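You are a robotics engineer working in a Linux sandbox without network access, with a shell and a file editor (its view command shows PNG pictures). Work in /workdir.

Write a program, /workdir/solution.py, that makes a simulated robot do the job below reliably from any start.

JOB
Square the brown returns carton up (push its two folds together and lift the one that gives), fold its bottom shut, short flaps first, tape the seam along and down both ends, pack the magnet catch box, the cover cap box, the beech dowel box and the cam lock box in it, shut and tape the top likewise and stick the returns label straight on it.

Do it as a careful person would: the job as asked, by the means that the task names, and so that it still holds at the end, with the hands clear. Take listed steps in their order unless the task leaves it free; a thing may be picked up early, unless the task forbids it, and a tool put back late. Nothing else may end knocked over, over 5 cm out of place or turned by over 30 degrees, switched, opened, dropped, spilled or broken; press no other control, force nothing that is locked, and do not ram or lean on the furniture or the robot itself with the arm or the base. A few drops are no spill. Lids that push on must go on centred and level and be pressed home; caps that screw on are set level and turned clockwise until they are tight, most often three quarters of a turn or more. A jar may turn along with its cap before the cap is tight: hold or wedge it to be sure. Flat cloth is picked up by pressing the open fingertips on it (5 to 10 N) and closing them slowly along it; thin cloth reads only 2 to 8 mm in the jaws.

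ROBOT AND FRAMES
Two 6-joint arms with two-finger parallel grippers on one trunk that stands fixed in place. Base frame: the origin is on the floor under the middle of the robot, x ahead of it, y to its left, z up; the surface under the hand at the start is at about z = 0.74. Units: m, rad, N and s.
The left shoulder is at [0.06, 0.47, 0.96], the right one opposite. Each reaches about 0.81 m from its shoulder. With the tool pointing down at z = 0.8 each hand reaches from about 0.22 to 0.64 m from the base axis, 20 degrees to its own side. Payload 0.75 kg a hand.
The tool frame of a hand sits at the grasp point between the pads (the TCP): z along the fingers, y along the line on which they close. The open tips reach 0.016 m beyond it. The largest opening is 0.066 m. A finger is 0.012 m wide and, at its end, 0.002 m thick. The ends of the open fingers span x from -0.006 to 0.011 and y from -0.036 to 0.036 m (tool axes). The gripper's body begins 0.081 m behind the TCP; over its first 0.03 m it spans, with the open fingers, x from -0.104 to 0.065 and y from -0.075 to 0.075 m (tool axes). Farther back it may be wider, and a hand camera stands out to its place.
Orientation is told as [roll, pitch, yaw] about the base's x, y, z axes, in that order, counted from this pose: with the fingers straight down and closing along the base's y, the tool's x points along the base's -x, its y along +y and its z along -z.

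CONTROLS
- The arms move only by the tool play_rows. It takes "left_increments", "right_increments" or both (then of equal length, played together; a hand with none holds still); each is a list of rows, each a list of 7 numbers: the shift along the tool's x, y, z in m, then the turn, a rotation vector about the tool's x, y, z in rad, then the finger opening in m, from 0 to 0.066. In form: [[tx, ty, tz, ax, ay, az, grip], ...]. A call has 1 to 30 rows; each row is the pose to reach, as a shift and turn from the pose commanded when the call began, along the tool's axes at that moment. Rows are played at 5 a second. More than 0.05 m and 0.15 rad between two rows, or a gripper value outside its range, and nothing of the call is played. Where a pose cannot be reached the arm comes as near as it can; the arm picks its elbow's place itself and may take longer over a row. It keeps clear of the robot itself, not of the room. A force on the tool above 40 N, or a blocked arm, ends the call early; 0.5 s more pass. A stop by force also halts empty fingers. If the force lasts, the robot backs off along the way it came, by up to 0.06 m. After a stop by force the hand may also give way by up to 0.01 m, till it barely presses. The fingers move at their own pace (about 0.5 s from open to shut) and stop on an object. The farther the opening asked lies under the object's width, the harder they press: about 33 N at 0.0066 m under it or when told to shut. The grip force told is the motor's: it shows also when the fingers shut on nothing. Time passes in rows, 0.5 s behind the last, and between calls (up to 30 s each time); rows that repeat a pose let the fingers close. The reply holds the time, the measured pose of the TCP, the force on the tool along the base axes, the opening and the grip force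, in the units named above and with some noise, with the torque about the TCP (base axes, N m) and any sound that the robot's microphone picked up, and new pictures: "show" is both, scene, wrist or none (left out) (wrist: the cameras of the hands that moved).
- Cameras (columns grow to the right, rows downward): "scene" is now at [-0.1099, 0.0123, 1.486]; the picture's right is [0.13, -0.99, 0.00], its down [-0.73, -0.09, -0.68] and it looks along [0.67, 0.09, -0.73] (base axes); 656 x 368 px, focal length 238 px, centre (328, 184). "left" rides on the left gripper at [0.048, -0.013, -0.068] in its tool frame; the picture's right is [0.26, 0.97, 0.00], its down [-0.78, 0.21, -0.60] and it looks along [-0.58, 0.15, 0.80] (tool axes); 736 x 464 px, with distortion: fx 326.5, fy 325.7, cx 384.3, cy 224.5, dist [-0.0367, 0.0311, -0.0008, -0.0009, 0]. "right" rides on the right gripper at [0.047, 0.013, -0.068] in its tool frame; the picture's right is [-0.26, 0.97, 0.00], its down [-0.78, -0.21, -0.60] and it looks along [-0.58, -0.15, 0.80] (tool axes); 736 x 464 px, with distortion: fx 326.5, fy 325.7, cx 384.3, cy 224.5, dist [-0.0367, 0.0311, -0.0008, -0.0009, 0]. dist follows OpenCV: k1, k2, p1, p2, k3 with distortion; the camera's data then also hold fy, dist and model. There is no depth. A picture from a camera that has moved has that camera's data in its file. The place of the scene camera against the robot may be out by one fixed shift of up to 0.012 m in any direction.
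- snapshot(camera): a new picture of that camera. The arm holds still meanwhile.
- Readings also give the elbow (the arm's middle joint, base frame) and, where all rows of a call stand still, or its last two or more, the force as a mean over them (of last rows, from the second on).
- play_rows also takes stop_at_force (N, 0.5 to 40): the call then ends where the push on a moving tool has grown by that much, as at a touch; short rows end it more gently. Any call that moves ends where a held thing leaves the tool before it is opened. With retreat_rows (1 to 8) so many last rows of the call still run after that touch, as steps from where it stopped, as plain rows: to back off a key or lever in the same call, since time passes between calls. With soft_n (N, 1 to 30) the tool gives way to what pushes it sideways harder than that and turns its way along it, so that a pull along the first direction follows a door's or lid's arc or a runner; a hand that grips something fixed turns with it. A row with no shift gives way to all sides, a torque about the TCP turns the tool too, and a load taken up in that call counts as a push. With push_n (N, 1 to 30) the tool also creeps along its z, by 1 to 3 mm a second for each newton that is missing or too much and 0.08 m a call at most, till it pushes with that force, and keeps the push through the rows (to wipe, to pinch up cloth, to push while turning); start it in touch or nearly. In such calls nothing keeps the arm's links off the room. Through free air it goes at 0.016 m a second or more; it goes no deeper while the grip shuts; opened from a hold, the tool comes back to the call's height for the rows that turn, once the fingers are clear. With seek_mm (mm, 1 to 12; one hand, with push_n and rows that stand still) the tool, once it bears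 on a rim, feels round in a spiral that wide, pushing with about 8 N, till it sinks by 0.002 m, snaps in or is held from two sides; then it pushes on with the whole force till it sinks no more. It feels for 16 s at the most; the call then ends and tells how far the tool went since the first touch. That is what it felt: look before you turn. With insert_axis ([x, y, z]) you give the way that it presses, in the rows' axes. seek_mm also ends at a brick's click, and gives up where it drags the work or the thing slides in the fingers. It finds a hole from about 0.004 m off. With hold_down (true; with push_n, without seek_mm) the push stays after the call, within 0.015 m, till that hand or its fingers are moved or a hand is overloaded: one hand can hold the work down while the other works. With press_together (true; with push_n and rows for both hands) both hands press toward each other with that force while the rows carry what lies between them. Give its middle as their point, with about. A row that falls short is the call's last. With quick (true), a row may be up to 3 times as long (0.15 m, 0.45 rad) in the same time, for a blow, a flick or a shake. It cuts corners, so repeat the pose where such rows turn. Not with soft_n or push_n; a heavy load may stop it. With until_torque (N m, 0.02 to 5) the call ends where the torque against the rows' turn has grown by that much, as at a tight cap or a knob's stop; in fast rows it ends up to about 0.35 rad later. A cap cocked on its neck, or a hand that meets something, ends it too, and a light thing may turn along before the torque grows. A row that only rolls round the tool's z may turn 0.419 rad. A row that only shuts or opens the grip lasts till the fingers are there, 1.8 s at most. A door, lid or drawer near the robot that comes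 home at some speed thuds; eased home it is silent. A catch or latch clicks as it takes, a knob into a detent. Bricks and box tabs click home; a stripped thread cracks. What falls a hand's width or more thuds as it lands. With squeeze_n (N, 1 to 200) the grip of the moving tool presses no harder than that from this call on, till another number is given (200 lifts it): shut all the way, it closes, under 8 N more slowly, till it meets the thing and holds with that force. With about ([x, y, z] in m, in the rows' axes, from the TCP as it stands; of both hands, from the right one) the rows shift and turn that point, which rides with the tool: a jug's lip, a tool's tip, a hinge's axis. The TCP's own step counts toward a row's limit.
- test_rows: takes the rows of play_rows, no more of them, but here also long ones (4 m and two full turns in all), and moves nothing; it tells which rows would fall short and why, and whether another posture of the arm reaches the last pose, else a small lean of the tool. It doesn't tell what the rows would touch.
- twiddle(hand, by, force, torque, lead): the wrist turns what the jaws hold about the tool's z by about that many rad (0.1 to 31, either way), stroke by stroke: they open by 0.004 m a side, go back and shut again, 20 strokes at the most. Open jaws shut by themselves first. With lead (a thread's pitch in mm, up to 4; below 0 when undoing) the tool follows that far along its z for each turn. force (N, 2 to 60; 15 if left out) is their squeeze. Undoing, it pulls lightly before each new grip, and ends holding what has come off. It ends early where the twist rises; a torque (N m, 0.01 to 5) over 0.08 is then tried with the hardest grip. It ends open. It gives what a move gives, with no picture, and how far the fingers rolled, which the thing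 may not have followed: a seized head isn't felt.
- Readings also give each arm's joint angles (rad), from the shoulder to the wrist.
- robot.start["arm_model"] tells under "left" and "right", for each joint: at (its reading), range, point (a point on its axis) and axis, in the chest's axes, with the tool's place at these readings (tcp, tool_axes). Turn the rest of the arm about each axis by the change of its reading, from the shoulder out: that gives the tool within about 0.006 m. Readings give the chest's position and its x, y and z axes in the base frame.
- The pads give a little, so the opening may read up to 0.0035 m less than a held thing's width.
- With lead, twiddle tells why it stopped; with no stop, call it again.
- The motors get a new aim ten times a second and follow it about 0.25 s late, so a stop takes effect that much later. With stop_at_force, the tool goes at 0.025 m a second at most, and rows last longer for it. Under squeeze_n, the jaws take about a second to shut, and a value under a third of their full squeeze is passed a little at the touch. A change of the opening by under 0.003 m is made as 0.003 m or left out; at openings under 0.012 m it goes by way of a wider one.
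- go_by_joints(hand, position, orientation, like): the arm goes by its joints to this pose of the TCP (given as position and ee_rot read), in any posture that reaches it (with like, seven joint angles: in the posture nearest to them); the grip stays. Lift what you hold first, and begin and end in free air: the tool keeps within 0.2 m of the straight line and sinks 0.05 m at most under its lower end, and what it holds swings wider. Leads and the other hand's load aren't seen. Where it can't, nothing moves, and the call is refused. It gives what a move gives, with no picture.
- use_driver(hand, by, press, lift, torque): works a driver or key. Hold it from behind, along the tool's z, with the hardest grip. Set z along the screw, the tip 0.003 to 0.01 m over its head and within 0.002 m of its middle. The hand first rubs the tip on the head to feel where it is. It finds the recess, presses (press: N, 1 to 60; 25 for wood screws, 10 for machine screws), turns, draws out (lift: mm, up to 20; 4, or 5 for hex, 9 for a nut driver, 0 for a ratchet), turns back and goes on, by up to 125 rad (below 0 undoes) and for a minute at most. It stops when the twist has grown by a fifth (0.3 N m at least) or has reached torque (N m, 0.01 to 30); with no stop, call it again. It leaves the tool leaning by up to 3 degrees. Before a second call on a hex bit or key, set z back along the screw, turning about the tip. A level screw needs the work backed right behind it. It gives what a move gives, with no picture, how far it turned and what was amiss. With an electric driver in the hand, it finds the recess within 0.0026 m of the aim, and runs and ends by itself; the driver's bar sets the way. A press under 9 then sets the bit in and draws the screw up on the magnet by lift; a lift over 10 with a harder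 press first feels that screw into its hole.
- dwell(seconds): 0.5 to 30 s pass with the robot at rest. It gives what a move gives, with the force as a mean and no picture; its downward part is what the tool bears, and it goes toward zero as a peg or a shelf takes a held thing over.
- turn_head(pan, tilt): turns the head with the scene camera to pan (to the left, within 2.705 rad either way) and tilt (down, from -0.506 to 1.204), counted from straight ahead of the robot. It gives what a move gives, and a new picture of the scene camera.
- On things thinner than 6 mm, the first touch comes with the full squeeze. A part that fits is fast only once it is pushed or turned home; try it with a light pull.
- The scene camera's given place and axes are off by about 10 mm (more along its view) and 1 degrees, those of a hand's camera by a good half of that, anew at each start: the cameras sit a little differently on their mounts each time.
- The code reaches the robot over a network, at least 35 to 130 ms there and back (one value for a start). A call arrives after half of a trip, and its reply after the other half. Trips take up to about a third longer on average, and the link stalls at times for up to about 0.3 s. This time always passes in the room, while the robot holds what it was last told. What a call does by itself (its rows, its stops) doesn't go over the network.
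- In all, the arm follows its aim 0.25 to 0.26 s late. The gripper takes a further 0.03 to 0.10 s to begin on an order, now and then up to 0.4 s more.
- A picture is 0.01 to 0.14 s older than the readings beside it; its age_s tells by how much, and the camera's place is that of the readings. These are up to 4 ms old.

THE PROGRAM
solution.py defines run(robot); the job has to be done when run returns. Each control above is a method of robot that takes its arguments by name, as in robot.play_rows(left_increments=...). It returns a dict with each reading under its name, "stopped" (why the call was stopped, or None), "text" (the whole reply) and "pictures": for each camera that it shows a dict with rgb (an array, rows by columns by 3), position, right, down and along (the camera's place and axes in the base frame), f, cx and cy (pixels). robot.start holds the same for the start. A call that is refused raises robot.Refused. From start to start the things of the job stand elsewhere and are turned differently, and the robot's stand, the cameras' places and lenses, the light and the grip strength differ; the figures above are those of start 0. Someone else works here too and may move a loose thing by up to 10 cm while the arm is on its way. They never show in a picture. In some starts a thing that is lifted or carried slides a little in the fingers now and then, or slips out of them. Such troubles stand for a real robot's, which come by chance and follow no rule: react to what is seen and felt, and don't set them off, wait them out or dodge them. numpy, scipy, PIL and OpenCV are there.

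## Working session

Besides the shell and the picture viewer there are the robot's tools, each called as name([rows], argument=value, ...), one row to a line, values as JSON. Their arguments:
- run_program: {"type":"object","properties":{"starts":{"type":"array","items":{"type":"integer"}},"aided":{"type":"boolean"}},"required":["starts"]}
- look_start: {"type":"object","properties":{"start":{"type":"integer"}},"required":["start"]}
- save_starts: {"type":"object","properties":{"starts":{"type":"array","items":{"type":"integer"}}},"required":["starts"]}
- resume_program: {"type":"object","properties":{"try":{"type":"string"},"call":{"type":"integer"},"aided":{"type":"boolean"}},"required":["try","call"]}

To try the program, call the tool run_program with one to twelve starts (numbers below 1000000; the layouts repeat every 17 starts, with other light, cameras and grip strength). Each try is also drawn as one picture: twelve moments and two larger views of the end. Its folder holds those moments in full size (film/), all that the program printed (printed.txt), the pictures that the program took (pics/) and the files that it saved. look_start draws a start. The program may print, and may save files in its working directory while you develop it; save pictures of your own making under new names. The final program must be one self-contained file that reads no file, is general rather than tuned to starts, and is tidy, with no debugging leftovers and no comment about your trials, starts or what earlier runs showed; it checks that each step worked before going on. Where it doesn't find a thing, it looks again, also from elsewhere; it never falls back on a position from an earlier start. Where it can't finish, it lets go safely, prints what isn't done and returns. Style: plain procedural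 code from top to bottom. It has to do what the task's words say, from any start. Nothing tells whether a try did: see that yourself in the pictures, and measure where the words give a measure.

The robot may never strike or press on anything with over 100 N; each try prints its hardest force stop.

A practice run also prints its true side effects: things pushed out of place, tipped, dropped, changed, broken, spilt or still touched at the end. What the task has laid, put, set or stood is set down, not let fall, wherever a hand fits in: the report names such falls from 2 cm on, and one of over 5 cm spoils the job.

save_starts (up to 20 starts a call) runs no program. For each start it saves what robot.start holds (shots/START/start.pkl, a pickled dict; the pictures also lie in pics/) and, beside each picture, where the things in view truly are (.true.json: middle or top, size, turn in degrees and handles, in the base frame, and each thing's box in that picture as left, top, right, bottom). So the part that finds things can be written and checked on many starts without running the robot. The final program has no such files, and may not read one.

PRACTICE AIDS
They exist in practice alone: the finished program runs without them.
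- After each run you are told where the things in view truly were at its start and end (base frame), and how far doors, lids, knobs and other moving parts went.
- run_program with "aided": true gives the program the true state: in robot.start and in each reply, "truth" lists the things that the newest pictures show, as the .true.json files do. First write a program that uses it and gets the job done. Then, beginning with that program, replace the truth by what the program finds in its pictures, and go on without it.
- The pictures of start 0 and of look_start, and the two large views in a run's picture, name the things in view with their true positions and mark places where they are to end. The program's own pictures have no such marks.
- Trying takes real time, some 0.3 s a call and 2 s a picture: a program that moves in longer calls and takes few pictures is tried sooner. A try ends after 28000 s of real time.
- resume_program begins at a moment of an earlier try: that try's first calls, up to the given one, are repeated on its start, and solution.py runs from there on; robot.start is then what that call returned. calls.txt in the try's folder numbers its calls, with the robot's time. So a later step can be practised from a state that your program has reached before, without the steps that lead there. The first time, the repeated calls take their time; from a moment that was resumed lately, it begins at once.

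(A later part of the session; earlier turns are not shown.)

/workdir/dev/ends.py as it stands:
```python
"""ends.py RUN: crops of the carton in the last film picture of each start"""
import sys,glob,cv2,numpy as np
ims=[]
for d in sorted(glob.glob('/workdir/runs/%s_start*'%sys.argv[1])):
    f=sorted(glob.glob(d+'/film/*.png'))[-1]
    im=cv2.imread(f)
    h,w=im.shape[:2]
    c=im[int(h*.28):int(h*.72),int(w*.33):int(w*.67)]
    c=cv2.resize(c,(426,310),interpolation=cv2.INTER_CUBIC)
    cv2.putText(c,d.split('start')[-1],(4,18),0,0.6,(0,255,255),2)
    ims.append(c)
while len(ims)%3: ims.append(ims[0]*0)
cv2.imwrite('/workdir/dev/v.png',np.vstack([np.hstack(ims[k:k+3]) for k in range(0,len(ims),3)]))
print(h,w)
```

run_program(starts=[200,201,202,203,204,205,206,207,208,209,210,211], aided=false)

```text
start 200: the program ran to its end; ended at 1498 s after 815 calls; force stops 0; side effects: none; picture: runs/093_start200/film.png
truly, at the start (base frame, m): brown returns carton middle [0.429, -0.068, 0.742], turned -83.0 degrees; magnet catch box middle [0.475, 0.247, 0.767], turned -180.0 degrees; brown returns carton inside top [0.385, -0.073, 0.818], turned -83.0 degrees; cover cap box middle [0.371, 0.246, 0.767], turned -180.0 degrees; beech dowel box middle [0.475, 0.151, 0.767], turned -180.0 degrees; cam lock box middle [0.371, 0.15, 0.767], turned -180.0 degrees; returns label middle [0.573, -0.428, 0.815], turned -80.0 degrees; brown returns carton front bottom flap middle [0.341, -0.078, 0.742], turned to 0.0 degrees (shut 90.0, open 0.0); brown returns carton left bottom flap middle [0.341, -0.048, 0.748], turned to 0.0 degrees (shut 90.0, open 0.0); brown returns carton back bottom flap middle [0.358, -0.227, 0.751], turned to 0.0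 degrees (shut 90.0, open 0.0); brown returns carton left wall middle [0.426, -0.038, 0.748], turned to 2.0 degrees (shut 90.0, open 0.0); returns board middle [0.423, 0.198, 0.744], turned -180.0 degrees; brown returns carton back wall middle [0.447, -0.217, 0.751], turned to 178.0 degrees (shut 90.0, open 0.0); brown returns carton left top flap middle [0.51, -0.028, 0.748], turned to 0.0 degrees (shut 90.0, open 0.0); brown returns carton front top flap middle [0.518, -0.057, 0.742], turned to 0.0 degrees (shut 90.0, open 0.0); brown returns carton back top flap middle [0.535, -0.206, 0.751], turned to 0.0 degrees (shut 90.0, open 0.0)
truly, at the end (base frame, m): brown returns carton middle [0.428, 0.006, 0.792], turned -44.0 degrees; returns label middle [0.355, -0.069, 0.845], turned 45.0 degrees; red tape gun middle [0.426, -0.579, 0.769], turned 5.0 degrees; brown returns carton back top flap middle [0.351, -0.08, 0.843], turned to 90.3 degrees (shut 90.0, open 0.0); returns board middle [0.423, 0.209, 0.744], turned 180.0 degrees; brown returns carton back wall middle [0.324, -0.107, 0.792], turned to 91.8 degrees (shut 90.0, open 0.0); brown returns carton right top flap middle [0.425, -0.099, 0.837], turned to 93.1 degrees (shut 90.0, open 0.0); label feeder middle [0.598, -0.423, 0.777], turned -80.0 degrees
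truly, parts that move: brown returns carton front bottom flap turns from 90 (shut) to 0 (open) degrees: 0 at the start, -1.9 to 90.4 on the way, 90.2 at the end; brown returns carton left bottom flap turns from 90 (shut) to 0 (open) degrees: 0 at the start, 0 to 154.8 on the way, 89.7 at the end; brown returns carton back bottom flap turns from 90 (shut) to 0 (open) degrees: 0 at the start, -1.8 to 90.5 on the way, 90 at the end; brown returns carton left wall turns from 90 (shut) to 0 (open) degrees: 2 at the start, 2 to 135 on the way, 88.2 at the end; brown returns carton back wall turns from 90 (shut) to 0 (open) degrees: 178 at the start, 45 to 178 on the way, 91.8 at the end; brown returns carton left top flap turns from 90 (shut) to 0 (open) degrees: 0 at the start, 0 to 155.2 on the way, 92.8 at the end; brown returns carton front top flap turns from 90 (shut) to 0 (open) degrees: 0 at the start, -67.6 to 90.6 on the way, 90.4 at the end; brown returns carton back top flap turns from 90 (shut) to 0 (open) degrees: 0 at the start, -71.5 to 90.5 on the way, 90.3 at the end

start 201: the program ran to its end; ended at 1471 s after 801 calls; force stops 0; side effects: none; picture: runs/093_start201/film.png
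truly, at the start (base frame, m): brown returns carton middle [0.439, -0.075, 0.742], turned -109.0 degrees; magnet catch box middle [0.431, 0.14, 0.767], turned -4.0 degrees; brown returns carton inside top [0.397, -0.06, 0.818], turned -109.0 degrees; cover cap box middle [0.535, 0.132, 0.767], turned -4.0 degrees; beech dowel box middle [0.439, 0.236, 0.767], turned -4.0 degrees; cam lock box middle [0.543, 0.228, 0.767], turned -4.0 degrees; returns label middle [0.558, -0.411, 0.815], turned -84.0 degrees; brown returns carton back bottom flap middle [0.306, -0.186, 0.751], turned to 0.0 degrees (shut 90.0, open 0.0); brown returns carton back wall middle [0.39, -0.216, 0.751], turned to 178.0 degrees (shut 90.0, open 0.0); brown returns carton front bottom flap middle [0.356, -0.045, 0.742], turned to 0.0 degrees (shut 90.0, open 0.0); brown returns carton left bottom flap middle [0.369, -0.018, 0.748], turned to 0.0 degrees (shut 90.0, open 0.0); brown returns carton left wall middle [0.45, -0.046, 0.748], turned to 2.0 degrees (shut 90.0, open 0.0); brown returns carton back top flap middle [0.473, -0.246, 0.751], turned to 0.0 degrees (shut 90.0, open 0.0); brown returns carton front top flap middle [0.523, -0.104, 0.742], turned to 0.0 degrees (shut 90.0, open 0.0); brown returns carton left top flap middle [0.53, -0.074, 0.748], turned to 0.0 degrees (shut 90.0, open 0.0); returns board middle [0.487, 0.184, 0.744], turned -4.0 degrees
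truly, at the end (base frame, m): brown returns carton middle [0.428, 0.006, 0.792], turned -43.0 degrees; returns label middle [0.356, -0.072, 0.845], turned 45.0 degrees; red tape gun middle [0.45, -0.619, 0.769], turned -5.0 degrees; brown returns carton back top flap middle [0.353, -0.082, 0.843], turned to 90.3 degrees (shut 90.0, open 0.0); brown returns carton back wall middle [0.327, -0.11, 0.792], turned to 92.3 degrees (shut 90.0, open 0.0); brown returns carton right top flap middle [0.427, -0.1, 0.838], turned to 92.3 degrees (shut 90.0, open 0.0); label feeder middle [0.584, -0.409, 0.777], turned -84.0 degrees
truly, parts that move: brown returns carton back bottom flap turns from 90 (shut) to 0 (open) degrees: 0 at the start, -4.1 to 90.4 on the way, 90 at the end; brown returns carton back wall turns from 90 (shut) to 0 (open) degrees: 178 at the start, 45 to 178 on the way, 92.3 at the end; brown returns carton front bottom flap turns from 90 (shut) to 0 (open) degrees: 0 at the start, -3.2 to 90.4 on the way, 90.1 at the end; brown returns carton left bottom flap turns from 90 (shut) to 0 (open) degrees: 0 at the start, 0 to 154.8 on the way, 89.7 at the end; brown returns carton left wall turns from 90 (shut) to 0 (open) degrees: 2 at the start, 2 to 135 on the way, 87.7 at the end; brown returns carton back top flap turns from 90 (shut) to 0 (open) degrees: 0 at the start, -71.1 to 90.4 on the way, 90.3 at the end; brown returns carton front top flap turns from 90 (shut) to 0 (open) degrees: 0 at the start, -66.7 to 90.5 on the way, 90.3 at the end; brown returns carton left top flap turns from 90 (shut) to 0 (open) degrees: 0 at the start, 0 to 155 on the way, 92.1 at the end

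start 202: the program ran to its end; ended at 1688 s after 833 calls; force stops 0; side effects: none; picture: runs/093_start202/film.png
truly, at the start (base frame, m): brown returns carton middle [0.41, 0.105, 0.742], turned -90.0 degrees; magnet catch box middle [0.467, 0.423, 0.767], turned 164.0 degrees; brown returns carton inside top [0.365, 0.105, 0.818], turned -90.0 degrees; cover cap box middle [0.367, 0.451, 0.767], turned 164.0 degrees; beech dowel box middle [0.441, 0.331, 0.767], turned 164.0 degrees; cam lock box middle [0.341, 0.359, 0.767], turned 164.0 degrees; returns label middle [0.514, -0.235, 0.815], turned -90.0 degrees; brown returns carton back bottom flap middle [0.321, -0.045, 0.751], turned to 0.0 degrees (shut 90.0, open 0.0); brown returns carton front bottom flap middle [0.321, 0.105, 0.742], turned to 0.0 degrees (shut 90.0, open 0.0); brown returns carton left bottom flap middle [0.325, 0.135, 0.748], turned to 0.0 degrees (shut 90.0, open 0.0); brown returns carton back wall middle [0.41, -0.045, 0.751], turned to 178.0 degrees (shut 90.0, open 0.0); brown returns carton left wall middle [0.41, 0.135, 0.748], turned to 2.0 degrees (shut 90.0, open 0.0); brown returns carton back top flap middle [0.499, -0.045, 0.751], turned to 0.0 degrees (shut 90.0, open 0.0); brown returns carton front top flap middle [0.499, 0.105, 0.742], turned to 0.0 degrees (shut 90.0, open 0.0); brown returns carton left top flap middle [0.495, 0.135, 0.748], turned to 0.0 degrees (shut 90.0, open 0.0); returns board middle [0.404, 0.391, 0.744], turned 164.0 degrees
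truly, at the end (base frame, m): brown returns carton middle [0.416, 0.048, 0.792], turned -43.0 degrees; returns label middle [0.347, -0.029, 0.845], turned 47.0 degrees; returns board middle [0.406, 0.394, 0.744], turned 165.0 degrees; red tape gun middle [0.442, -0.367, 0.769], turned 3.0 degrees; label feeder middle [0.54, -0.235, 0.777], turned -90.0 degrees
truly, parts that move: brown returns carton back bottom flap turns from 90 (shut) to 0 (open) degrees: 0 at the start, -3.4 to 90.6 on the way, 90 at the end; brown returns carton front bottom flap turns from 90 (shut) to 0 (open) degrees: 0 at the start, -3.4 to 90.4 on the way, 90 at the end; brown returns carton left bottom flap turns from 90 (shut) to 0 (open) degrees: 0 at the start, 0 to 155.1 on the way, 89.7 at the end; brown returns carton back wall turns from 90 (shut) to 0 (open) degrees: 178 at the start, 45 to 178 on the way, 91.2 at the end; brown returns carton left wall turns from 90 (shut) to 0 (open) degrees: 2 at the start, 2 to 135 on the way, 88.8 at the end; brown returns carton back top flap turns from 90 (shut) to 0 (open) degrees: 0 at the start, -70 to 90.7 on the way, 90.4 at the end; brown returns carton front top flap turns from 90 (shut) to 0 (open) degrees: 0 at the start, -67.4 to 90.5 on the way, 90.4 at the end; brown returns carton left top flap turns from 90 (shut) to 0 (open) degrees: 0 at the start, 0 to 154 on the way, 93.6 at the end

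start 203: the program ran to its end; ended at 1435 s after 745 calls; force stops 0; side effects: none; picture: runs/093_start203/film.png
truly, at the start (base frame, m): brown returns carton middle [0.422, -0.034, 0.742], turned -89.0 degrees; magnet catch box middle [0.469, 0.326, 0.767], turned -174.0 degrees; brown returns carton inside top [0.377, -0.035, 0.818], turned -89.0 degrees; cover cap box middle [0.365, 0.315, 0.767], turned -174.0 degrees; beech dowel box middle [0.479, 0.23, 0.767], turned -174.0 degrees; cam lock box middle [0.375, 0.219, 0.767], turned -174.0 degrees; returns label middle [0.56, -0.361, 0.815], turned -80.0 degrees; returns board middle [0.422, 0.272, 0.744], turned -174.0 degrees; brown returns carton front bottom flap middle [0.333, -0.036, 0.742], turned to 0.0 degrees (shut 90.0, open 0.0); brown returns carton left bottom flap middle [0.336, -0.006, 0.748], turned to 0.0 degrees (shut 90.0, open 0.0); brown returns carton back bottom flap middle [0.336, -0.186, 0.751], turned to 0.0 degrees (shut 90.0, open 0.0); brown returns carton left wall middle [0.421, -0.004, 0.748], turned to 2.0 degrees (shut 90.0, open 0.0); brown returns carton back wall middle [0.424, -0.184, 0.751], turned to 178.0 degrees (shut 90.0, open 0.0); brown returns carton left top flap middle [0.506, -0.002, 0.748], turned to 0.0 degrees (shut 90.0, open 0.0); brown returns carton front top flap middle [0.51, -0.033, 0.742], turned to 0.0 degrees (shut 90.0, open 0.0); brown returns carton back top flap middle [0.513, -0.182, 0.751], turned to 0.0 degrees (shut 90.0, open 0.0)
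truly, at the end (base frame, m): brown returns carton middle [0.43, 0.008, 0.792], turned -44.0 degrees; returns label middle [0.359, -0.069, 0.845], turned 45.0 degrees; red tape gun middle [0.447, -0.551, 0.769], turned -11.0 degrees; returns board middle [0.422, 0.272, 0.744], turned -174.0 degrees; brown returns carton back top flap middle [0.353, -0.078, 0.843], turned to 90.4 degrees (shut 90.0, open 0.0); brown returns carton back wall middle [0.326, -0.105, 0.792], turned to 91.5 degrees (shut 90.0, open 0.0); brown returns carton right top flap middle [0.427, -0.097, 0.837], turned to 92.9 degrees (shut 90.0, open 0.0); label feeder middle [0.585, -0.357, 0.777], turned -80.0 degrees
truly, parts that move: brown returns carton front bottom flap turns from 90 (shut) to 0 (open) degrees: 0 at the start, -3 to 90.4 on the way, 90.2 at the end; brown returns carton left bottom flap turns from 90 (shut) to 0 (open) degrees: 0 at the start, 0 to 154.9 on the way, 89.7 at the end; brown returns carton back bottom flap turns from 90 (shut) to 0 (open) degrees: 0 at the start, -3.3 to 90.5 on the way, 90 at the end; brown returns carton left wall turns from 90 (shut) to 0 (open) degrees: 2 at the start, 2 to 135 on the way, 88.5 at the end; brown returns carton back wall turns from 90 (shut) to 0 (open) degrees: 178 at the start, 45 to 178 on the way, 91.5 at the end; brown returns carton left top flap turns from 90 (shut) to 0 (open) degrees: 0 at the start, 0 to 155.3 on the way, 93.9 at the end; brown returns carton front top flap turns from 90 (shut) to 0 (open) degrees: 0 at the start, -72.5 to 90.6 on the way, 90.5 at the end; brown returns carton back top flap turns from 90 (shut) to 0 (open) degrees: 0 at the start, -74.9 to 90.5 on the way, 90.4 at the end

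start 204: the program ran to its end; ended at 1496 s after 778 calls; force stops 0; side effects: none; picture: runs/093_start204/film.png
truly, at the start (base frame, m): brown returns carton middle [0.39, -0.04, 0.742], turned -88.0 degrees; magnet catch box middle [0.322, 0.259, 0.767], turned -33.0 degrees; brown returns carton inside top [0.346, -0.042, 0.818], turned -88.0 degrees; cover cap box middle [0.409, 0.203, 0.767], turned -33.0 degrees; beech dowel box middle [0.374, 0.34, 0.767], turned -33.0 degrees; cam lock box middle [0.461, 0.283, 0.767], turned -33.0 degrees; returns label middle [0.514, -0.385, 0.815], turned -90.0 degrees; brown returns carton front bottom flap middle [0.301, -0.044, 0.742], turned to 0.0 degrees (shut 90.0, open 0.0); brown returns carton back bottom flap middle [0.307, -0.193, 0.751], turned to 0.0 degrees (shut 90.0, open 0.0); brown returns carton back wall middle [0.396, -0.19, 0.751], turned to 178.0 degrees (shut 90.0, open 0.0); brown returns carton left bottom flap middle [0.304, -0.013, 0.748], turned to 0.0 degrees (shut 90.0, open 0.0); brown returns carton left wall middle [0.389, -0.01, 0.748], turned to 2.0 degrees (shut 90.0, open 0.0); brown returns carton front top flap middle [0.479, -0.037, 0.742], turned to 0.0 degrees (shut 90.0, open 0.0); brown returns carton back top flap middle [0.484, -0.187, 0.751], turned to 0.0 degrees (shut 90.0, open 0.0); brown returns carton left top flap middle [0.474, -0.007, 0.748], turned to 0.0 degrees (shut 90.0, open 0.0); returns board middle [0.392, 0.271, 0.744], turned -33.0 degrees
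truly, at the end (base frame, m): brown returns carton middle [0.438, 0.008, 0.792], turned -44.0 degrees; returns label middle [0.365, -0.067, 0.845], turned 46.0 degrees; red tape gun middle [0.418, -0.543, 0.769], turned -5.0 degrees; returns board middle [0.398, 0.281, 0.744], turned -32.0 degrees; label feeder middle [0.54, -0.385, 0.777], turned -90.0 degrees; brown returns carton back top flap middle [0.36, -0.078, 0.843], turned to 90.4 degrees (shut 90.0, open 0.0); brown returns carton back wall middle [0.334, -0.105, 0.792], turned to 91.6 degrees (shut 90.0, open 0.0); brown returns carton right top flap middle [0.434, -0.098, 0.837], turned to 92.8 degrees (shut 90.0, open 0.0)
truly, parts that move: brown returns carton front bottom flap turns from 90 (shut) to 0 (open) degrees: 0 at the start, -2.4 to 90.4 on the way, 90.1 at the end; brown returns carton back bottom flap turns from 90 (shut) to 0 (open) degrees: 0 at the start, -1.8 to 90.5 on the way, 90 at the end; brown returns carton back wall turns from 90 (shut) to 0 (open) degrees: 178 at the start, 45 to 178 on the way, 91.6 at the end; brown returns carton left bottom flap turns from 90 (shut) to 0 (open) degrees: 0 at the start, 0 to 154.5 on the way, 89.7 at the end; brown returns carton left wall turns from 90 (shut) to 0 (open) degrees: 2 at the start, 2 to 135 on the way, 88.4 at the end; brown returns carton front top flap turns from 90 (shut) to 0 (open) degrees: 0 at the start, -71.9 to 90.6 on the way, 90.4 at the end; brown returns carton back top flap turns from 90 (shut) to 0 (open) degrees: 0 at the start, -72.2 to 90.5 on the way, 90.4 at the end; brown returns carton left top flap turns from 90 (shut) to 0 (open) degrees: 0 at the start, 0 to 154.7 on the way, 93.2 at the end

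start 205: the program ran to its end; ended at 1785 s after 918 calls; force stops 0; side effects: none; picture: runs/093_start205/film.png
truly, at the start (base frame, m): brown returns carton middle [0.459, 0.054, 0.742], turned -82.0 degrees; magnet catch box middle [0.353, 0.4, 0.767], turned -98.0 degrees; brown returns carton inside top [0.415, 0.048, 0.818], turned -82.0 degrees; cover cap box middle [0.338, 0.297, 0.767], turned -98.0 degrees; beech dowel box middle [0.448, 0.386, 0.767], turned -98.0 degrees; cam lock box middle [0.433, 0.283, 0.767], turned -98.0 degrees; returns label middle [0.517, -0.276, 0.815], turned -77.0 degrees; returns board middle [0.393, 0.341, 0.744], turned -98.0 degrees; brown returns carton front bottom flap middle [0.371, 0.042, 0.742], turned to 0.0 degrees (shut 90.0, open 0.0); brown returns carton left bottom flap middle [0.37, 0.072, 0.748], turned to 0.0 degrees (shut 90.0, open 0.0); brown returns carton back bottom flap middle [0.391, -0.107, 0.751], turned to 0.0 degrees (shut 90.0, open 0.0); brown returns carton left wall middle [0.455, 0.084, 0.748], turned to 2.0 degrees (shut 90.0, open 0.0); brown returns carton back wall middle [0.479, -0.095, 0.751], turned to 178.0 degrees (shut 90.0, open 0.0); pink polishing cloth middle [0.678, 0.507, 0.756], its own corners [[0.552, 0.471, 0.742], [0.648, 0.524, 0.741], [0.771, 0.617, 0.741], [0.734, 0.442, 0.741]], 24% lying open; brown returns carton left top flap middle [0.539, 0.095, 0.748], turned to 0.0 degrees (shut 90.0, open 0.0); brown returns carton front top flap middle [0.547, 0.066, 0.742], turned to 0.0 degrees (shut 90.0, open 0.0)
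truly, at the end (base frame, m): brown returns carton middle [0.431, 0.013, 0.794], turned -44.0 degrees; returns label middle [0.362, -0.064, 0.845], turned 46.0 degrees; returns board middle [0.393, 0.341, 0.744], turned -98.0 degrees; red tape gun middle [0.44, -0.449, 0.769], turned -7.0 degrees; brown returns carton back top flap middle [0.353, -0.073, 0.843], turned to 90.4 degrees (shut 90.0, open 0.0); brown returns carton back wall middle [0.327, -0.1, 0.792], turned to 91.3 degrees (shut 90.0, open 0.0); label feeder middle [0.542, -0.27, 0.777], turned -77.0 degrees; brown returns carton right top flap middle [0.428, -0.092, 0.839], turned to 91.2 degrees (shut 90.0, open 0.0)
truly, parts that move: brown returns carton front bottom flap turns from 90 (shut) to 0 (open) degrees: 0 at the start, -2.2 to 90.4 on the way, 89.1 at the end; brown returns carton left bottom flap turns from 90 (shut) to 0 (open) degrees: 0 at the start, 0 to 154.4 on the way, 89.6 at the end; brown returns carton back bottom flap turns from 90 (shut) to 0 (open) degrees: 0 at the start, -2.1 to 90.4 on the way, 89.1 at the end; brown returns carton left wall turns from 90 (shut) to 0 (open) degrees: 2 at the start, 2 to 135 on the way, 88.7 at the end; brown returns carton back wall turns from 90 (shut) to 0 (open) degrees: 178 at the start, 45 to 178 on the way, 91.3 at the end; brown returns carton left top flap turns from 90 (shut) to 0 (open) degrees: 0 at the start, 0 to 155.1 on the way, 92.3 at the end; brown returns carton front top flap turns from 90 (shut) to 0 (open) degrees: 0 at the start, -86.2 to 90.6 on the way, 90.4 at the end; brown returns carton back top flap turns from 90 (shut) to 0 (open) degrees: 0 at the start, -46.2 to 90.5 on the way, 90.4 at the end

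start 206: the program ran to its end; ended at 1807 s after 918 calls; force stops 0; side effects: none; picture: runs/093_start206/film.png
truly, at the start (base frame, m): brown returns carton middle [0.43, -0.004, 0.742], turned -88.0 degrees; magnet catch box middle [0.354, 0.287, 0.767], turned -71.0 degrees; brown returns carton inside top [0.385, -0.005, 0.818], turned -88.0 degrees; cover cap box middle [0.388, 0.188, 0.767], turned -71.0 degrees; beech dowel box middle [0.444, 0.318, 0.767], turned -71.0 degrees; cam lock box middle [0.478, 0.22, 0.767], turned -71.0 degrees; returns label middle [0.551, -0.317, 0.815], turned -78.0 degrees; returns board middle [0.416, 0.253, 0.744], turned -71.0 degrees; brown returns carton left bottom flap middle [0.344, 0.024, 0.748], turned to 0.0 degrees (shut 90.0, open 0.0); brown returns carton front bottom flap middle [0.341, -0.006, 0.742], turned to 0.0 degrees (shut 90.0, open 0.0); brown returns carton left wall middle [0.429, 0.027, 0.748], turned to 2.0 degrees (shut 90.0, open 0.0); brown returns carton back bottom flap middle [0.346, -0.156, 0.751], turned to 0.0 degrees (shut 90.0, open 0.0); brown returns carton back wall middle [0.434, -0.153, 0.751], turned to 178.0 degrees (shut 90.0, open 0.0); brown returns carton left top flap middle [0.513, 0.029, 0.748], turned to 0.0 degrees (shut 90.0, open 0.0); brown returns carton front top flap middle [0.518, -0.001, 0.742], turned to 0.0 degrees (shut 90.0, open 0.0); brown returns carton back top flap middle [0.523, -0.15, 0.751], turned to 0.0 degrees (shut 90.0, open 0.0)
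truly, at the end (base frame, m): brown returns carton middle [0.419, 0.036, 0.792], turned -37.0 degrees; returns label middle [0.357, -0.047, 0.845], turned 53.0 degrees; returns board middle [0.417, 0.255, 0.744], turned -71.0 degrees; brown returns carton back top flap middle [0.353, -0.059, 0.843], turned to 90.4 degrees (shut 90.0, open 0.0); brown returns carton back wall middle [0.33, -0.089, 0.792], turned to 92.0 degrees (shut 90.0, open 0.0); label feeder middle [0.577, -0.312, 0.777], turned -78.0 degrees
truly, parts that move: brown returns carton left bottom flap turns from 90 (shut) to 0 (open) degrees: 0 at the start, 0 to 154.5 on the way, 89.7 at the end; brown returns carton front bottom flap turns from 90 (shut) to 0 (open) degrees: 0 at the start, -3.1 to 90.4 on the way, 90 at the end; brown returns carton left wall turns from 90 (shut) to 0 (open) degrees: 2 at the start, 2 to 135 on the way, 88 at the end; brown returns carton back bottom flap turns from 90 (shut) to 0 (open) degrees: 0 at the start, -2.9 to 90.5 on the way, 90 at the end; brown returns carton back wall turns from 90 (shut) to 0 (open) degrees: 178 at the start, 45 to 178 on the way, 92 at the end; brown returns carton left top flap turns from 90 (shut) to 0 (open) degrees: 0 at the start, -1.5 to 155.3 on the way, 92.2 at the end; brown returns carton front top flap turns from 90 (shut) to 0 (open) degrees: 0 at the start, -68.1 to 90.4 on the way, 90.4 at the end; brown returns carton back top flap turns from 90 (shut) to 0 (open) degrees: 0 at the start, -70.9 to 90.4 on the way, 90.4 at the end

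start 207: the program ran to its end; ended at 1411 s after 749 calls; force stops 0; side effects: none; picture: runs/093_start207/film.png
truly, at the start (base frame, m): brown returns carton middle [0.41, 0.005, 0.742], turned -90.0 degrees; magnet catch box middle [0.447, 0.315, 0.767], turned 159.0 degrees; brown returns carton inside top [0.365, 0.005, 0.818], turned -90.0 degrees; cover cap box middle [0.35, 0.353, 0.767], turned 159.0 degrees; beech dowel box middle [0.412, 0.225, 0.767], turned 159.0 degrees; cam lock box middle [0.315, 0.263, 0.767], turned 159.0 degrees; returns label middle [0.514, -0.335, 0.815], turned -90.0 degrees; brown returns carton back bottom flap middle [0.321, -0.145, 0.751], turned to 0.0 degrees (shut 90.0, open 0.0); brown returns carton front bottom flap middle [0.321, 0.005, 0.742], turned to 0.0 degrees (shut 90.0, open 0.0); brown returns carton left bottom flap middle [0.325, 0.035, 0.748], turned to 0.0 degrees (shut 90.0, open 0.0); returns board middle [0.381, 0.289, 0.744], turned 159.0 degrees; brown returns carton back wall middle [0.41, -0.145, 0.751], turned to 178.0 degrees (shut 90.0, open 0.0); brown returns carton left wall middle [0.41, 0.035, 0.748], turned to 2.0 degrees (shut 90.0, open 0.0); brown returns carton back top flap middle [0.499, -0.145, 0.751], turned to 0.0 degrees (shut 90.0, open 0.0); brown returns carton front top flap middle [0.499, 0.005, 0.742], turned to 0.0 degrees (shut 90.0, open 0.0); brown returns carton left top flap middle [0.495, 0.035, 0.748], turned to 0.0 degrees (shut 90.0, open 0.0)
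truly, at the end (base frame, m): brown returns carton middle [0.437, 0.026, 0.792], turned -44.0 degrees; returns label middle [0.362, -0.049, 0.845], turned 45.0 degrees; red tape gun middle [0.441, -0.468, 0.769], turned 1.0 degrees; returns board middle [0.382, 0.29, 0.744], turned 157.0 degrees; label feeder middle [0.54, -0.335, 0.777], turned -90.0 degrees; brown returns carton back top flap middle [0.36, -0.061, 0.843], turned to 90.4 degrees (shut 90.0, open 0.0); brown returns carton back wall middle [0.333, -0.088, 0.792], turned to 92.1 degrees (shut 90.0, open 0.0); brown returns carton right top flap middle [0.433, -0.08, 0.837], turned to 92.6 degrees (shut 90.0, open 0.0)
truly, parts that move: brown returns carton back bottom flap turns from 90 (shut) to 0 (open) degrees: 0 at the start, -2.1 to 90.4 on the way, 90 at the end; brown returns carton front bottom flap turns from 90 (shut) to 0 (open) degrees: 0 at the start, -3.4 to 90.4 on the way, 90.2 at the end; brown returns carton left bottom flap turns from 90 (shut) to 0 (open) degrees: 0 at the start, 0 to 154.6 on the way, 89.7 at the end; brown returns carton back wall turns from 90 (shut) to 0 (open) degrees: 178 at the start, 45 to 178 on the way, 92.1 at the end; brown returns carton left wall turns from 90 (shut) to 0 (open) degrees: 2 at the start, 2 to 135 on the way, 87.9 at the end; brown returns carton back top flap turns from 90 (shut) to 0 (open) degrees: 0 at the start, -68.8 to 90.4 on the way, 90.4 at the end; brown returns carton front top flap turns from 90 (shut) to 0 (open) degrees: 0 at the start, -67.9 to 90.4 on the way, 90.4 at the end; brown returns carton left top flap turns from 90 (shut) to 0 (open) degrees: 0 at the start, -1.1 to 155 on the way, 92 at the end

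start 208: the program ran to its end; ended at 1774 s after 905 calls; force stops 0; side effects: none; picture: runs/093_start208/film.png
truly, at the start (base frame, m): brown returns carton middle [0.455, -0.047, 0.742], turned -91.0 degrees; magnet catch box middle [0.429, 0.153, 0.767], turned 26.0 degrees; brown returns carton inside top [0.41, -0.046, 0.818], turned -91.0 degrees; cover cap box middle [0.523, 0.198, 0.767], turned 26.0 degrees; beech dowel box middle [0.387, 0.239, 0.767], turned 26.0 degrees; cam lock box middle [0.481, 0.285, 0.767], turned 26.0 degrees; returns label middle [0.532, -0.366, 0.815], turned -99.0 degrees; brown returns carton back bottom flap middle [0.364, -0.196, 0.751], turned to 0.0 degrees (shut 90.0, open 0.0); brown returns carton back wall middle [0.453, -0.197, 0.751], turned to 178.0 degrees (shut 90.0, open 0.0); brown returns carton front bottom flap middle [0.366, -0.046, 0.742], turned to 0.0 degrees (shut 90.0, open 0.0); brown returns carton left bottom flap middle [0.37, -0.016, 0.748], turned to 0.0 degrees (shut 90.0, open 0.0); brown returns carton left wall middle [0.455, -0.017, 0.748], turned to 2.0 degrees (shut 90.0, open 0.0); brown returns carton back top flap middle [0.542, -0.198, 0.751], turned to 0.0 degrees (shut 90.0, open 0.0); brown returns carton front top flap middle [0.544, -0.048, 0.742], turned to 0.0 degrees (shut 90.0, open 0.0); brown returns carton left top flap middle [0.54, -0.018, 0.748], turned to 0.0 degrees (shut 90.0, open 0.0); returns board middle [0.455, 0.219, 0.744], turned 26.0 degrees
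truly, at the end (base frame, m): brown returns carton middle [0.436, 0.004, 0.792], turned -45.0 degrees; returns label middle [0.365, -0.073, 0.845], turned 44.0 degrees; red tape gun middle [0.486, -0.533, 0.769], turned 2.0 degrees; returns board middle [0.45, 0.229, 0.744], turned 25.0 degrees; brown returns carton back top flap middle [0.359, -0.082, 0.843], turned to 90.4 degrees (shut 90.0, open 0.0); label feeder middle [0.558, -0.37, 0.777], turned -99.0 degrees; brown returns carton back wall middle [0.332, -0.109, 0.792], turned to 92.4 degrees (shut 90.0, open 0.0); brown returns carton right top flap middle [0.432, -0.102, 0.837], turned to 92.6 degrees (shut 90.0, open 0.0)
truly, parts that move: brown returns carton back bottom flap turns from 90 (shut) to 0 (open) degrees: 0 at the start, -1.5 to 90.4 on the way, 90 at the end; brown returns carton back wall turns from 90 (shut) to 0 (open) degrees: 178 at the start, 45 to 178 on the way, 92.4 at the end; brown returns carton front bottom flap turns from 90 (shut) to 0 (open) degrees: 0 at the start, -1.6 to 90.4 on the way, 90.2 at the end; brown returns carton left bottom flap turns from 90 (shut) to 0 (open) degrees: 0 at the start, 0 to 154.7 on the way, 89.7 at the end; brown returns carton left wall turns from 90 (shut) to 0 (open) degrees: 2 at the start, 2 to 135 on the way, 87.6 at the end; brown returns carton back top flap turns from 90 (shut) to 0 (open) degrees: 0 at the start, -68 to 90.4 on the way, 90.4 at the end; brown returns carton front top flap turns from 90 (shut) to 0 (open) degrees: 0 at the start, -67.8 to 90.4 on the way, 90.3 at the end; brown returns carton left top flap turns from 90 (shut) to 0 (open) degrees: 0 at the start, -0.1 to 153.6 on the way, 91.3 at the end

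start 209: the program ran to its end; ended at 1941 s after 946 calls; force stops 0; side effects: none; picture: runs/093_start209/film.png
truly, at the start (base frame, m): brown returns carton middle [0.364, -0.015, 0.742], turned -63.0 degrees; magnet catch box middle [0.408, 0.401, 0.767], turned 179.0 degrees; brown returns carton inside top [0.325, -0.035, 0.818], turned -63.0 degrees; cover cap box middle [0.304, 0.403, 0.767], turned 179.0 degrees; beech dowel box middle [0.406, 0.305, 0.767], turned 179.0 degrees; cam lock box middle [0.302, 0.307, 0.767], turned 179.0 degrees; returns label middle [0.501, -0.325, 0.815], turned -75.0 degrees; brown returns carton left bottom flap middle [0.275, -0.027, 0.748], turned to 0.0 degrees (shut 90.0, open 0.0); brown returns carton front bottom flap middle [0.285, -0.056, 0.742], turned to 0.0 degrees (shut 90.0, open 0.0); brown returns carton left wall middle [0.351, 0.012, 0.748], turned to 2.0 degrees (shut 90.0, open 0.0); brown returns carton left top flap middle [0.426, 0.051, 0.748], turned to 0.0 degrees (shut 90.0, open 0.0); brown returns carton front top flap middle [0.443, 0.025, 0.742], turned to 0.0 degrees (shut 90.0, open 0.0); brown returns carton back bottom flap middle [0.354, -0.189, 0.751], turned to 0.0 degrees (shut 90.0, open 0.0); brown returns carton back wall middle [0.433, -0.148, 0.751], turned to 178.0 degrees (shut 90.0, open 0.0); returns board middle [0.355, 0.354, 0.744], turned 179.0 degrees; brown returns carton back top flap middle [0.512, -0.108, 0.751], turned to 0.0 degrees (shut 90.0, open 0.0)
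truly, at the end (base frame, m): brown returns carton middle [0.424, 0.009, 0.792], turned -39.0 degrees; returns label middle [0.356, -0.069, 0.845], turned 52.0 degrees; returns board middle [0.355, 0.354, 0.744], turned 179.0 degrees; red tape gun middle [0.466, -0.496, 0.769], turned -2.0 degrees; label feeder middle [0.526, -0.318, 0.777], turned -75.0 degrees; brown returns carton back top flap middle [0.356, -0.084, 0.843], turned to 90.4 degrees (shut 90.0, open 0.0); brown returns carton back wall middle [0.332, -0.114, 0.792], turned to 92.0 degrees (shut 90.0, open 0.0); brown returns carton right top flap middle [0.431, -0.097, 0.837], turned to 92.7 degrees (shut 90.0, open 0.0)
truly, parts that move: brown returns carton left bottom flap turns from 90 (shut) to 0 (open) degrees: 0 at the start, 0 to 154.5 on the way, 89.7 at the end; brown returns carton front bottom flap turns from 90 (shut) to 0 (open) degrees: 0 at the start, -3.4 to 90.4 on the way, 90 at the end; brown returns carton left wall turns from 90 (shut) to 0 (open) degrees: 2 at the start, 2 to 135 on the way, 88 at the end; brown returns carton left top flap turns from 90 (shut) to 0 (open) degrees: 0 at the start, 0 to 155.4 on the way, 92.3 at the end; brown returns carton front top flap turns from 90 (shut) to 0 (open) degrees: 0 at the start, -71.5 to 90.4 on the way, 90.3 at the end; brown returns carton back bottom flap turns from 90 (shut) to 0 (open) degrees: 0 at the start, -2.7 to 90.5 on the way, 90 at the end; brown returns carton back wall turns from 90 (shut) to 0 (open) degrees: 178 at the start, 45 to 178 on the way, 92 at the end; brown returns carton back top flap turns from 90 (shut) to 0 (open) degrees: 0 at the start, -73.7 to 90.4 on the way, 90.4 at the end

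start 210: the program ran to its end; ended at 1496 s after 785 calls; force stops 0; side effects: none; picture: runs/093_start210/film.png
truly, at the start (base frame, m): brown returns carton middle [0.405, -0.039, 0.742], turned -62.0 degrees; magnet catch box middle [0.489, 0.278, 0.767], turned -87.0 degrees; brown returns carton inside top [0.366, -0.06, 0.818], turned -62.0 degrees; cover cap box middle [0.495, 0.175, 0.767], turned -87.0 degrees; beech dowel box middle [0.585, 0.283, 0.767], turned -87.0 degrees; cam lock box middle [0.591, 0.18, 0.767], turned -87.0 degrees; returns label middle [0.611, -0.362, 0.815], turned -82.0 degrees; returns board middle [0.54, 0.229, 0.744], turned -87.0 degrees; brown returns carton left bottom flap middle [0.316, -0.053, 0.748], turned to 0.0 degrees (shut 90.0, open 0.0); brown returns carton front bottom flap middle [0.327, -0.081, 0.742], turned to 0.0 degrees (shut 90.0, open 0.0); brown returns carton left top flap middle [0.466, 0.028, 0.748], turned to 0.0 degrees (shut 90.0, open 0.0); brown returns carton left wall middle [0.391, -0.013, 0.748], turned to 2.0 degrees (shut 90.0, open 0.0); brown returns carton back bottom flap middle [0.398, -0.213, 0.751], turned to 0.0 degrees (shut 90.0, open 0.0); brown returns carton front top flap middle [0.484, 0.003, 0.742], turned to 0.0 degrees (shut 90.0, open 0.0); brown returns carton back wall middle [0.476, -0.171, 0.751], turned to 178.0 degrees (shut 90.0, open 0.0); pink polishing cloth middle [0.728, 0.408, 0.756], its own corners [[0.602, 0.371, 0.742], [0.698, 0.425, 0.741], [0.82, 0.517, 0.741], [0.784, 0.342, 0.741]], 24% lying open
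truly, at the end (base frame, m): brown returns carton middle [0.433, 0.01, 0.792], turned -44.0 degrees; returns label middle [0.358, -0.064, 0.845], turned 46.0 degrees; brown returns carton back top flap middle [0.357, -0.077, 0.843], turned to 90.3 degrees (shut 90.0, open 0.0); brown returns carton back wall middle [0.33, -0.104, 0.792], turned to 92.2 degrees (shut 90.0, open 0.0); red tape gun middle [0.519, -0.551, 0.769], turned 9.0 degrees; brown returns carton right top flap middle [0.43, -0.096, 0.838], turned to 92.4 degrees (shut 90.0, open 0.0)
truly, parts that move: brown returns carton left bottom flap turns from 90 (shut) to 0 (open) degrees: 0 at the start, 0 to 154.7 on the way, 89.7 at the end; brown returns carton front bottom flap turns from 90 (shut) to 0 (open) degrees: 0 at the start, -3.5 to 90.4 on the way, 90 at the end; brown returns carton left top flap turns from 90 (shut) to 0 (open) degrees: 0 at the start, -1.1 to 155.1 on the way, 92.2 at the end; brown returns carton left wall turns from 90 (shut) to 0 (open) degrees: 2 at the start, 2 to 135 on the way, 87.8 at the end; brown returns carton back bottom flap turns from 90 (shut) to 0 (open) degrees: 0 at the start, -2.9 to 90.4 on the way, 90 at the end; brown returns carton front top flap turns from 90 (shut) to 0 (open) degrees: 0 at the start, -74.6 to 90.5 on the way, 90.4 at the end; brown returns carton back wall turns from 90 (shut) to 0 (open) degrees: 178 at the start, 45 to 178 on the way, 92.2 at the end; brown returns carton back top flap turns from 90 (shut) to 0 (open) degrees: 0 at the start, -72.5 to 90.4 on the way, 90.3 at the end

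start 211: the program ran to its end; ended at 1948 s after 927 calls; force stops 0; side effects: none; picture: runs/093_start211/film.png
truly, at the start (base frame, m): brown returns carton middle [0.41, 0.055, 0.742], turned -90.0 degrees; magnet catch box middle [0.454, 0.338, 0.767], turned -83.0 degrees; brown returns carton inside top [0.365, 0.055, 0.818], turned -90.0 degrees; cover cap box middle [0.466, 0.235, 0.767], turned -83.0 degrees; beech dowel box middle [0.55, 0.349, 0.767], turned -83.0 degrees; cam lock box middle [0.562, 0.246, 0.767], turned -83.0 degrees; returns label middle [0.514, -0.285, 0.815], turned -90.0 degrees; returns board middle [0.508, 0.292, 0.744], turned -83.0 degrees; brown returns carton back bottom flap middle [0.321, -0.095, 0.751], turned to 0.0 degrees (shut 90.0, open 0.0); brown returns carton front bottom flap middle [0.321, 0.055, 0.742], turned to 0.0 degrees (shut 90.0, open 0.0); brown returns carton left bottom flap middle [0.325, 0.085, 0.748], turned to 0.0 degrees (shut 90.0, open 0.0); brown returns carton back wall middle [0.41, -0.095, 0.751], turned to 178.0 degrees (shut 90.0, open 0.0); brown returns carton left wall middle [0.41, 0.085, 0.748], turned to 2.0 degrees (shut 90.0, open 0.0); brown returns carton left top flap middle [0.495, 0.085, 0.748], turned to 0.0 degrees (shut 90.0, open 0.0); brown returns carton back top flap middle [0.499, -0.095, 0.751], turned to 0.0 degrees (shut 90.0, open 0.0); brown returns carton front top flap middle [0.499, 0.055, 0.742], turned to 0.0 degrees (shut 90.0, open 0.0)
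truly, at the end (base frame, m): brown returns carton middle [0.437, 0.021, 0.795], turned -45.0 degrees; returns label middle [0.366, -0.052, 0.846], turned 45.0 degrees; red tape gun middle [0.441, -0.417, 0.769], turned 4.0 degrees; returns board middle [0.508, 0.292, 0.744], turned -83.0 degrees; label feeder middle [0.54, -0.285, 0.777], turned -90.0 degrees; brown returns carton back top flap middle [0.356, -0.062, 0.843], turned to 90.4 degrees (shut 90.0, open 0.0); brown returns carton back wall middle [0.329, -0.088, 0.792], turned to 90.6 degrees (shut 90.0, open 0.0); brown returns carton right top flap middle [0.431, -0.083, 0.839], turned to 92.0 degrees (shut 90.0, open 0.0)
truly, parts that move: brown returns carton back bottom flap turns from 90 (shut) to 0 (open) degrees: 0 at the start, -2.5 to 90.4 on the way, 88.8 at the end; brown returns carton front bottom flap turns from 90 (shut) to 0 (open) degrees: 0 at the start, -2.7 to 90.4 on the way, 87 at the end; brown returns carton left bottom flap turns from 90 (shut) to 0 (open) degrees: 0 at the start, 0 to 154.7 on the way, 89.6 at the end; brown returns carton back wall turns from 90 (shut) to 0 (open) degrees: 178 at the start, 45 to 178 on the way, 90.6 at the end; brown returns carton left wall turns from 90 (shut) to 0 (open) degrees: 2 at the start, 2 to 135 on the way, 89.4 at the end; brown returns carton left top flap turns from 90 (shut) to 0 (open) degrees: 0 at the start, 0 to 154.9 on the way, 92.5 at the end; brown returns carton back top flap turns from 90 (shut) to 0 (open) degrees: 0 at the start, -51 to 90.8 on the way, 90.4 at the end; brown returns carton front top flap turns from 90 (shut) to 0 (open) degrees: 0 at the start, -83.8 to 90.7 on the way, 90.4 at the end
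```

```bash
cd /workdir; for s in $(seq 200 211); do echo "$s: $(cat runs/093_start$s/printed.txt | head -3)"; done; ls runs/093_start211 runs/093_start211/film; ls runs/093_start211/pics | wc -l; ls runs/093_start211/pics | tail -6; head -5 runs/093_start211/calls.txt; python3 dev/ends.py 093
```

```text
200: 
201: 
202: 
203: 
204: 
205: 
206: 
207: 
208: 
209: 
210: 
211: 
runs/093_start211:
calls.txt
film
film.png
pics
printed.txt
solution.py

runs/093_start211/film:
00_0s.png
01_354s.png
02_854s.png
03_1184s.png
04_1396s.png
05_1438s.png
06_1502s.png
07_1593s.png
08_1704s.png
09_1796s.png
10_1857s.png
11_1948s.png
324
935_scene.json
935_scene.png
936_right.json
936_right.png
971_right.json
971_right.png
1 1.1 s turn_head
2 3.0 s play_rows
3 3.8 s go_by_joints
4 7.2 s play_rows
5 8.0 s go_by_joints
400 640
```

View /workdir/dev/v.png

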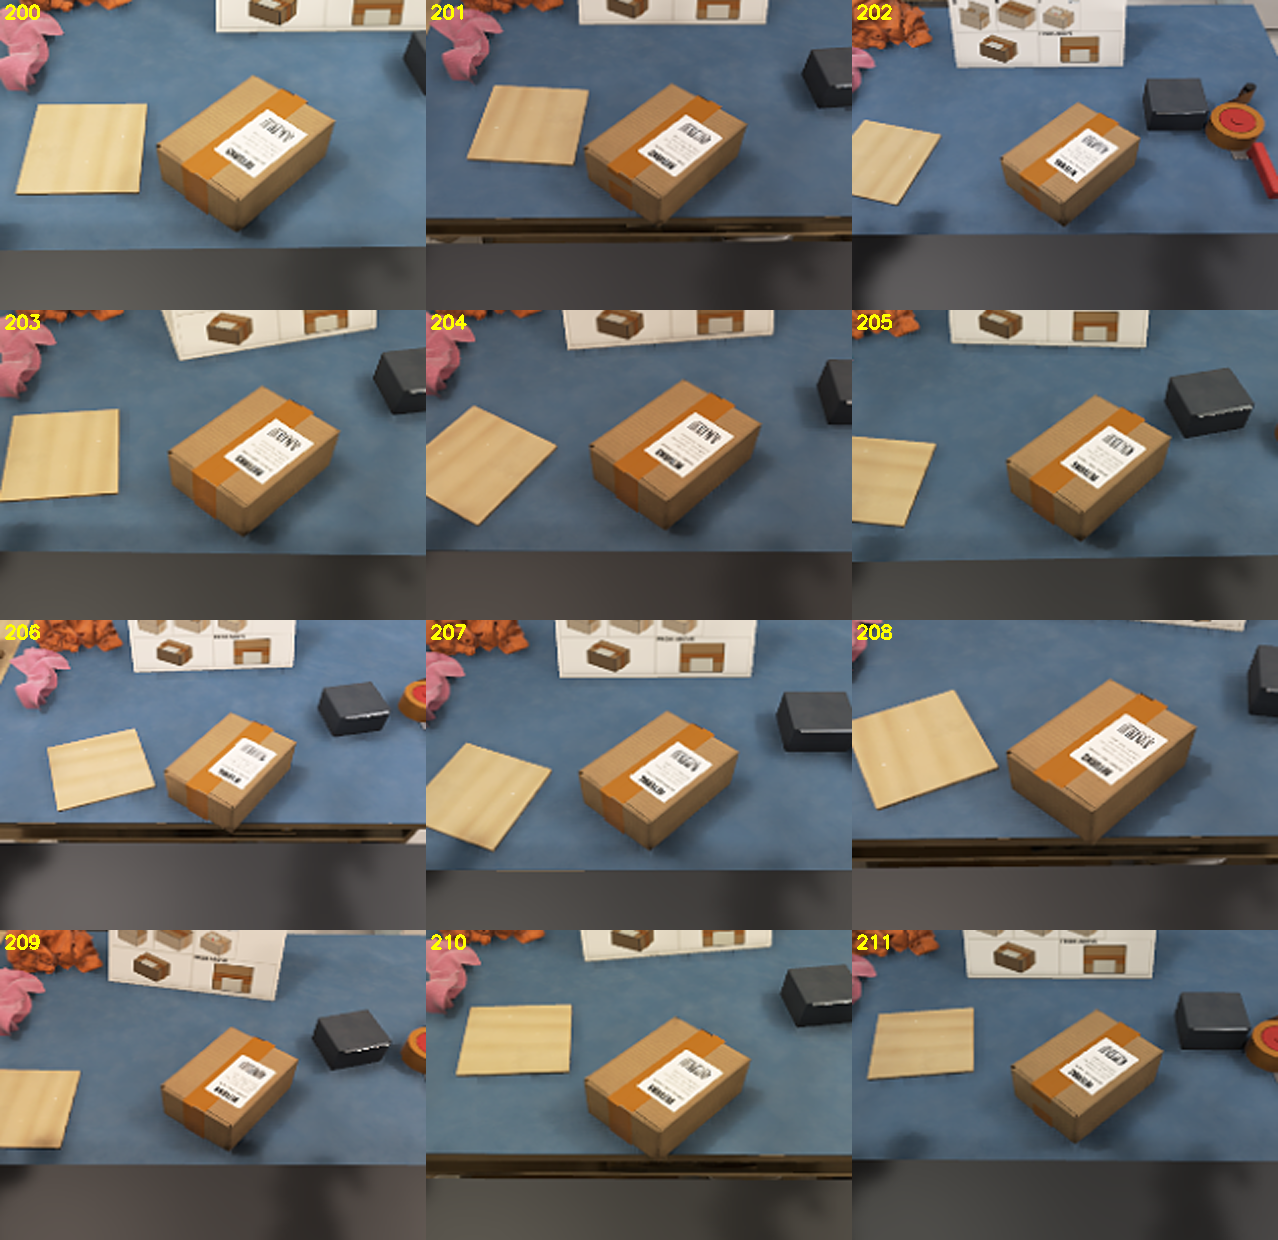

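```bash
cd /workdir; cmp solution.py runs/093_start200/solution.py && echo "solution.py is the one that ran"; ls -l --time-style=+%H:%M solution.py runs/093_start2*/film.png | awk '{printf "%s ", $6}'; echo
cat runs/093_start2*/calls.txt | cut -d' ' -f4- | sed 's/[0-9.]\+/N/g' | sort | uniq -c | sort -rn | head -12 | cut -c1-170
for s in $(seq 200 211); do echo "$s: $(grep -ciE 'left the tool|stopped' runs/093_start$s/calls.txt) | $(ls runs/093_start$s/pics | grep scene.png | sed 's/_scene.png//' | sed -n '14,48p' | tr '\n' ' ')"; done
python3 - <<'E'
import glob,cv2,numpy as np
rows=[]
for s in (205,211):
    fs=sorted(glob.glob('runs/093_start%d/pics/*_scene.png'%s),key=lambda f:int(f.split('/')[-1].split('_')[0]))
    fs=[f for f in fs if 200<int(f.split('/')[-1].split('_')[0])<520]
    ims=[]
    for f in [fs[int(k)] for k in np.linspace(0,len(fs)-1,24)]:
        c=cv2.imread(f)[95:245,250:430].copy();cv2.putText(c,'%d %s'%(s,f.split('/')[-1][:3]),(2,12),0,.45,(0,255,255),1);ims.append(c)
    rows+=[np.hstack(ims[k:k+8]) for k in (0,8,16)]
cv2.imwrite('/tmp/bottoms.png',np.vstack(rows))
E
```

```text
solution.py is the one that ran
00:00 00:00 00:00 00:00 00:00 00:00 00:00 00:00 00:00 00:00 00:00 00:00 07:16 
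   7673 play_rows
   1753 snapshot
    610 go_by_joints
     72 dwell
     12 turn_head
200: 0 | 177 181 193 196 208 211 228 231 248 251 254 296 303 305 307 349 350 372 375 386 389 402 405 416 420 431 434 445 448 464 482 484 508 510 533 
201: 0 | 168 173 185 188 200 203 220 223 240 243 246 312 318 320 322 366 367 387 390 401 405 418 422 433 436 447 450 466 480 483 506 508 533 536 559 
202: 0 | 170 174 187 190 202 205 222 225 242 244 247 291 298 300 302 342 345 356 359 370 373 384 389 401 404 415 420 431 434 444 447 458 461 477 493 
203: 0 | 167 179 182 199 202 219 222 225 269 275 277 279 323 326 337 340 352 356 368 371 383 386 403 421 423 446 448 470 473 497 500 512 516 522 523 
204: 0 | 166 171 184 187 199 202 219 222 239 242 245 289 295 297 299 343 346 357 361 373 377 389 394 405 408 420 423 440 461 464 487 489 512 515 540 
205: 0 | 153 202 205 217 220 232 235 252 255 272 275 278 286 360 363 366 413 420 422 424 462 465 476 479 490 493 505 509 520 523 535 538 554 571 573 
206: 0 | 129 178 183 196 199 211 214 231 234 251 253 256 302 308 310 312 352 355 366 369 380 390 393 404 407 419 423 435 439 451 452 455 466 467 470 
207: 0 | 164 169 182 185 197 200 217 220 237 240 243 285 291 293 295 335 338 349 354 366 371 382 385 397 400 416 432 434 460 462 487 490 514 517 529 
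208: 0 | 145 146 149 199 202 214 219 232 240 244 257 265 268 279 284 297 300 311 314 331 334 350 353 356 396 403 405 407 449 452 463 466 478 482 494 
209: 0 | 184 198 201 213 216 233 236 253 256 259 299 305 307 309 350 353 364 367 378 382 395 399 411 414 426 429 446 483 485 510 512 537 540 566 569 
210: 0 | 183 195 198 210 213 230 233 250 253 256 303 309 311 313 353 356 367 370 383 387 398 401 412 415 432 452 455 481 484 507 509 533 535 546 550 
211: 0 | 177 189 192 204 207 224 227 244 247 250 257 382 385 388 431 438 440 442 483 486 497 501 513 516 527 532 543 546 558 561 577 595 598 623 626 
```

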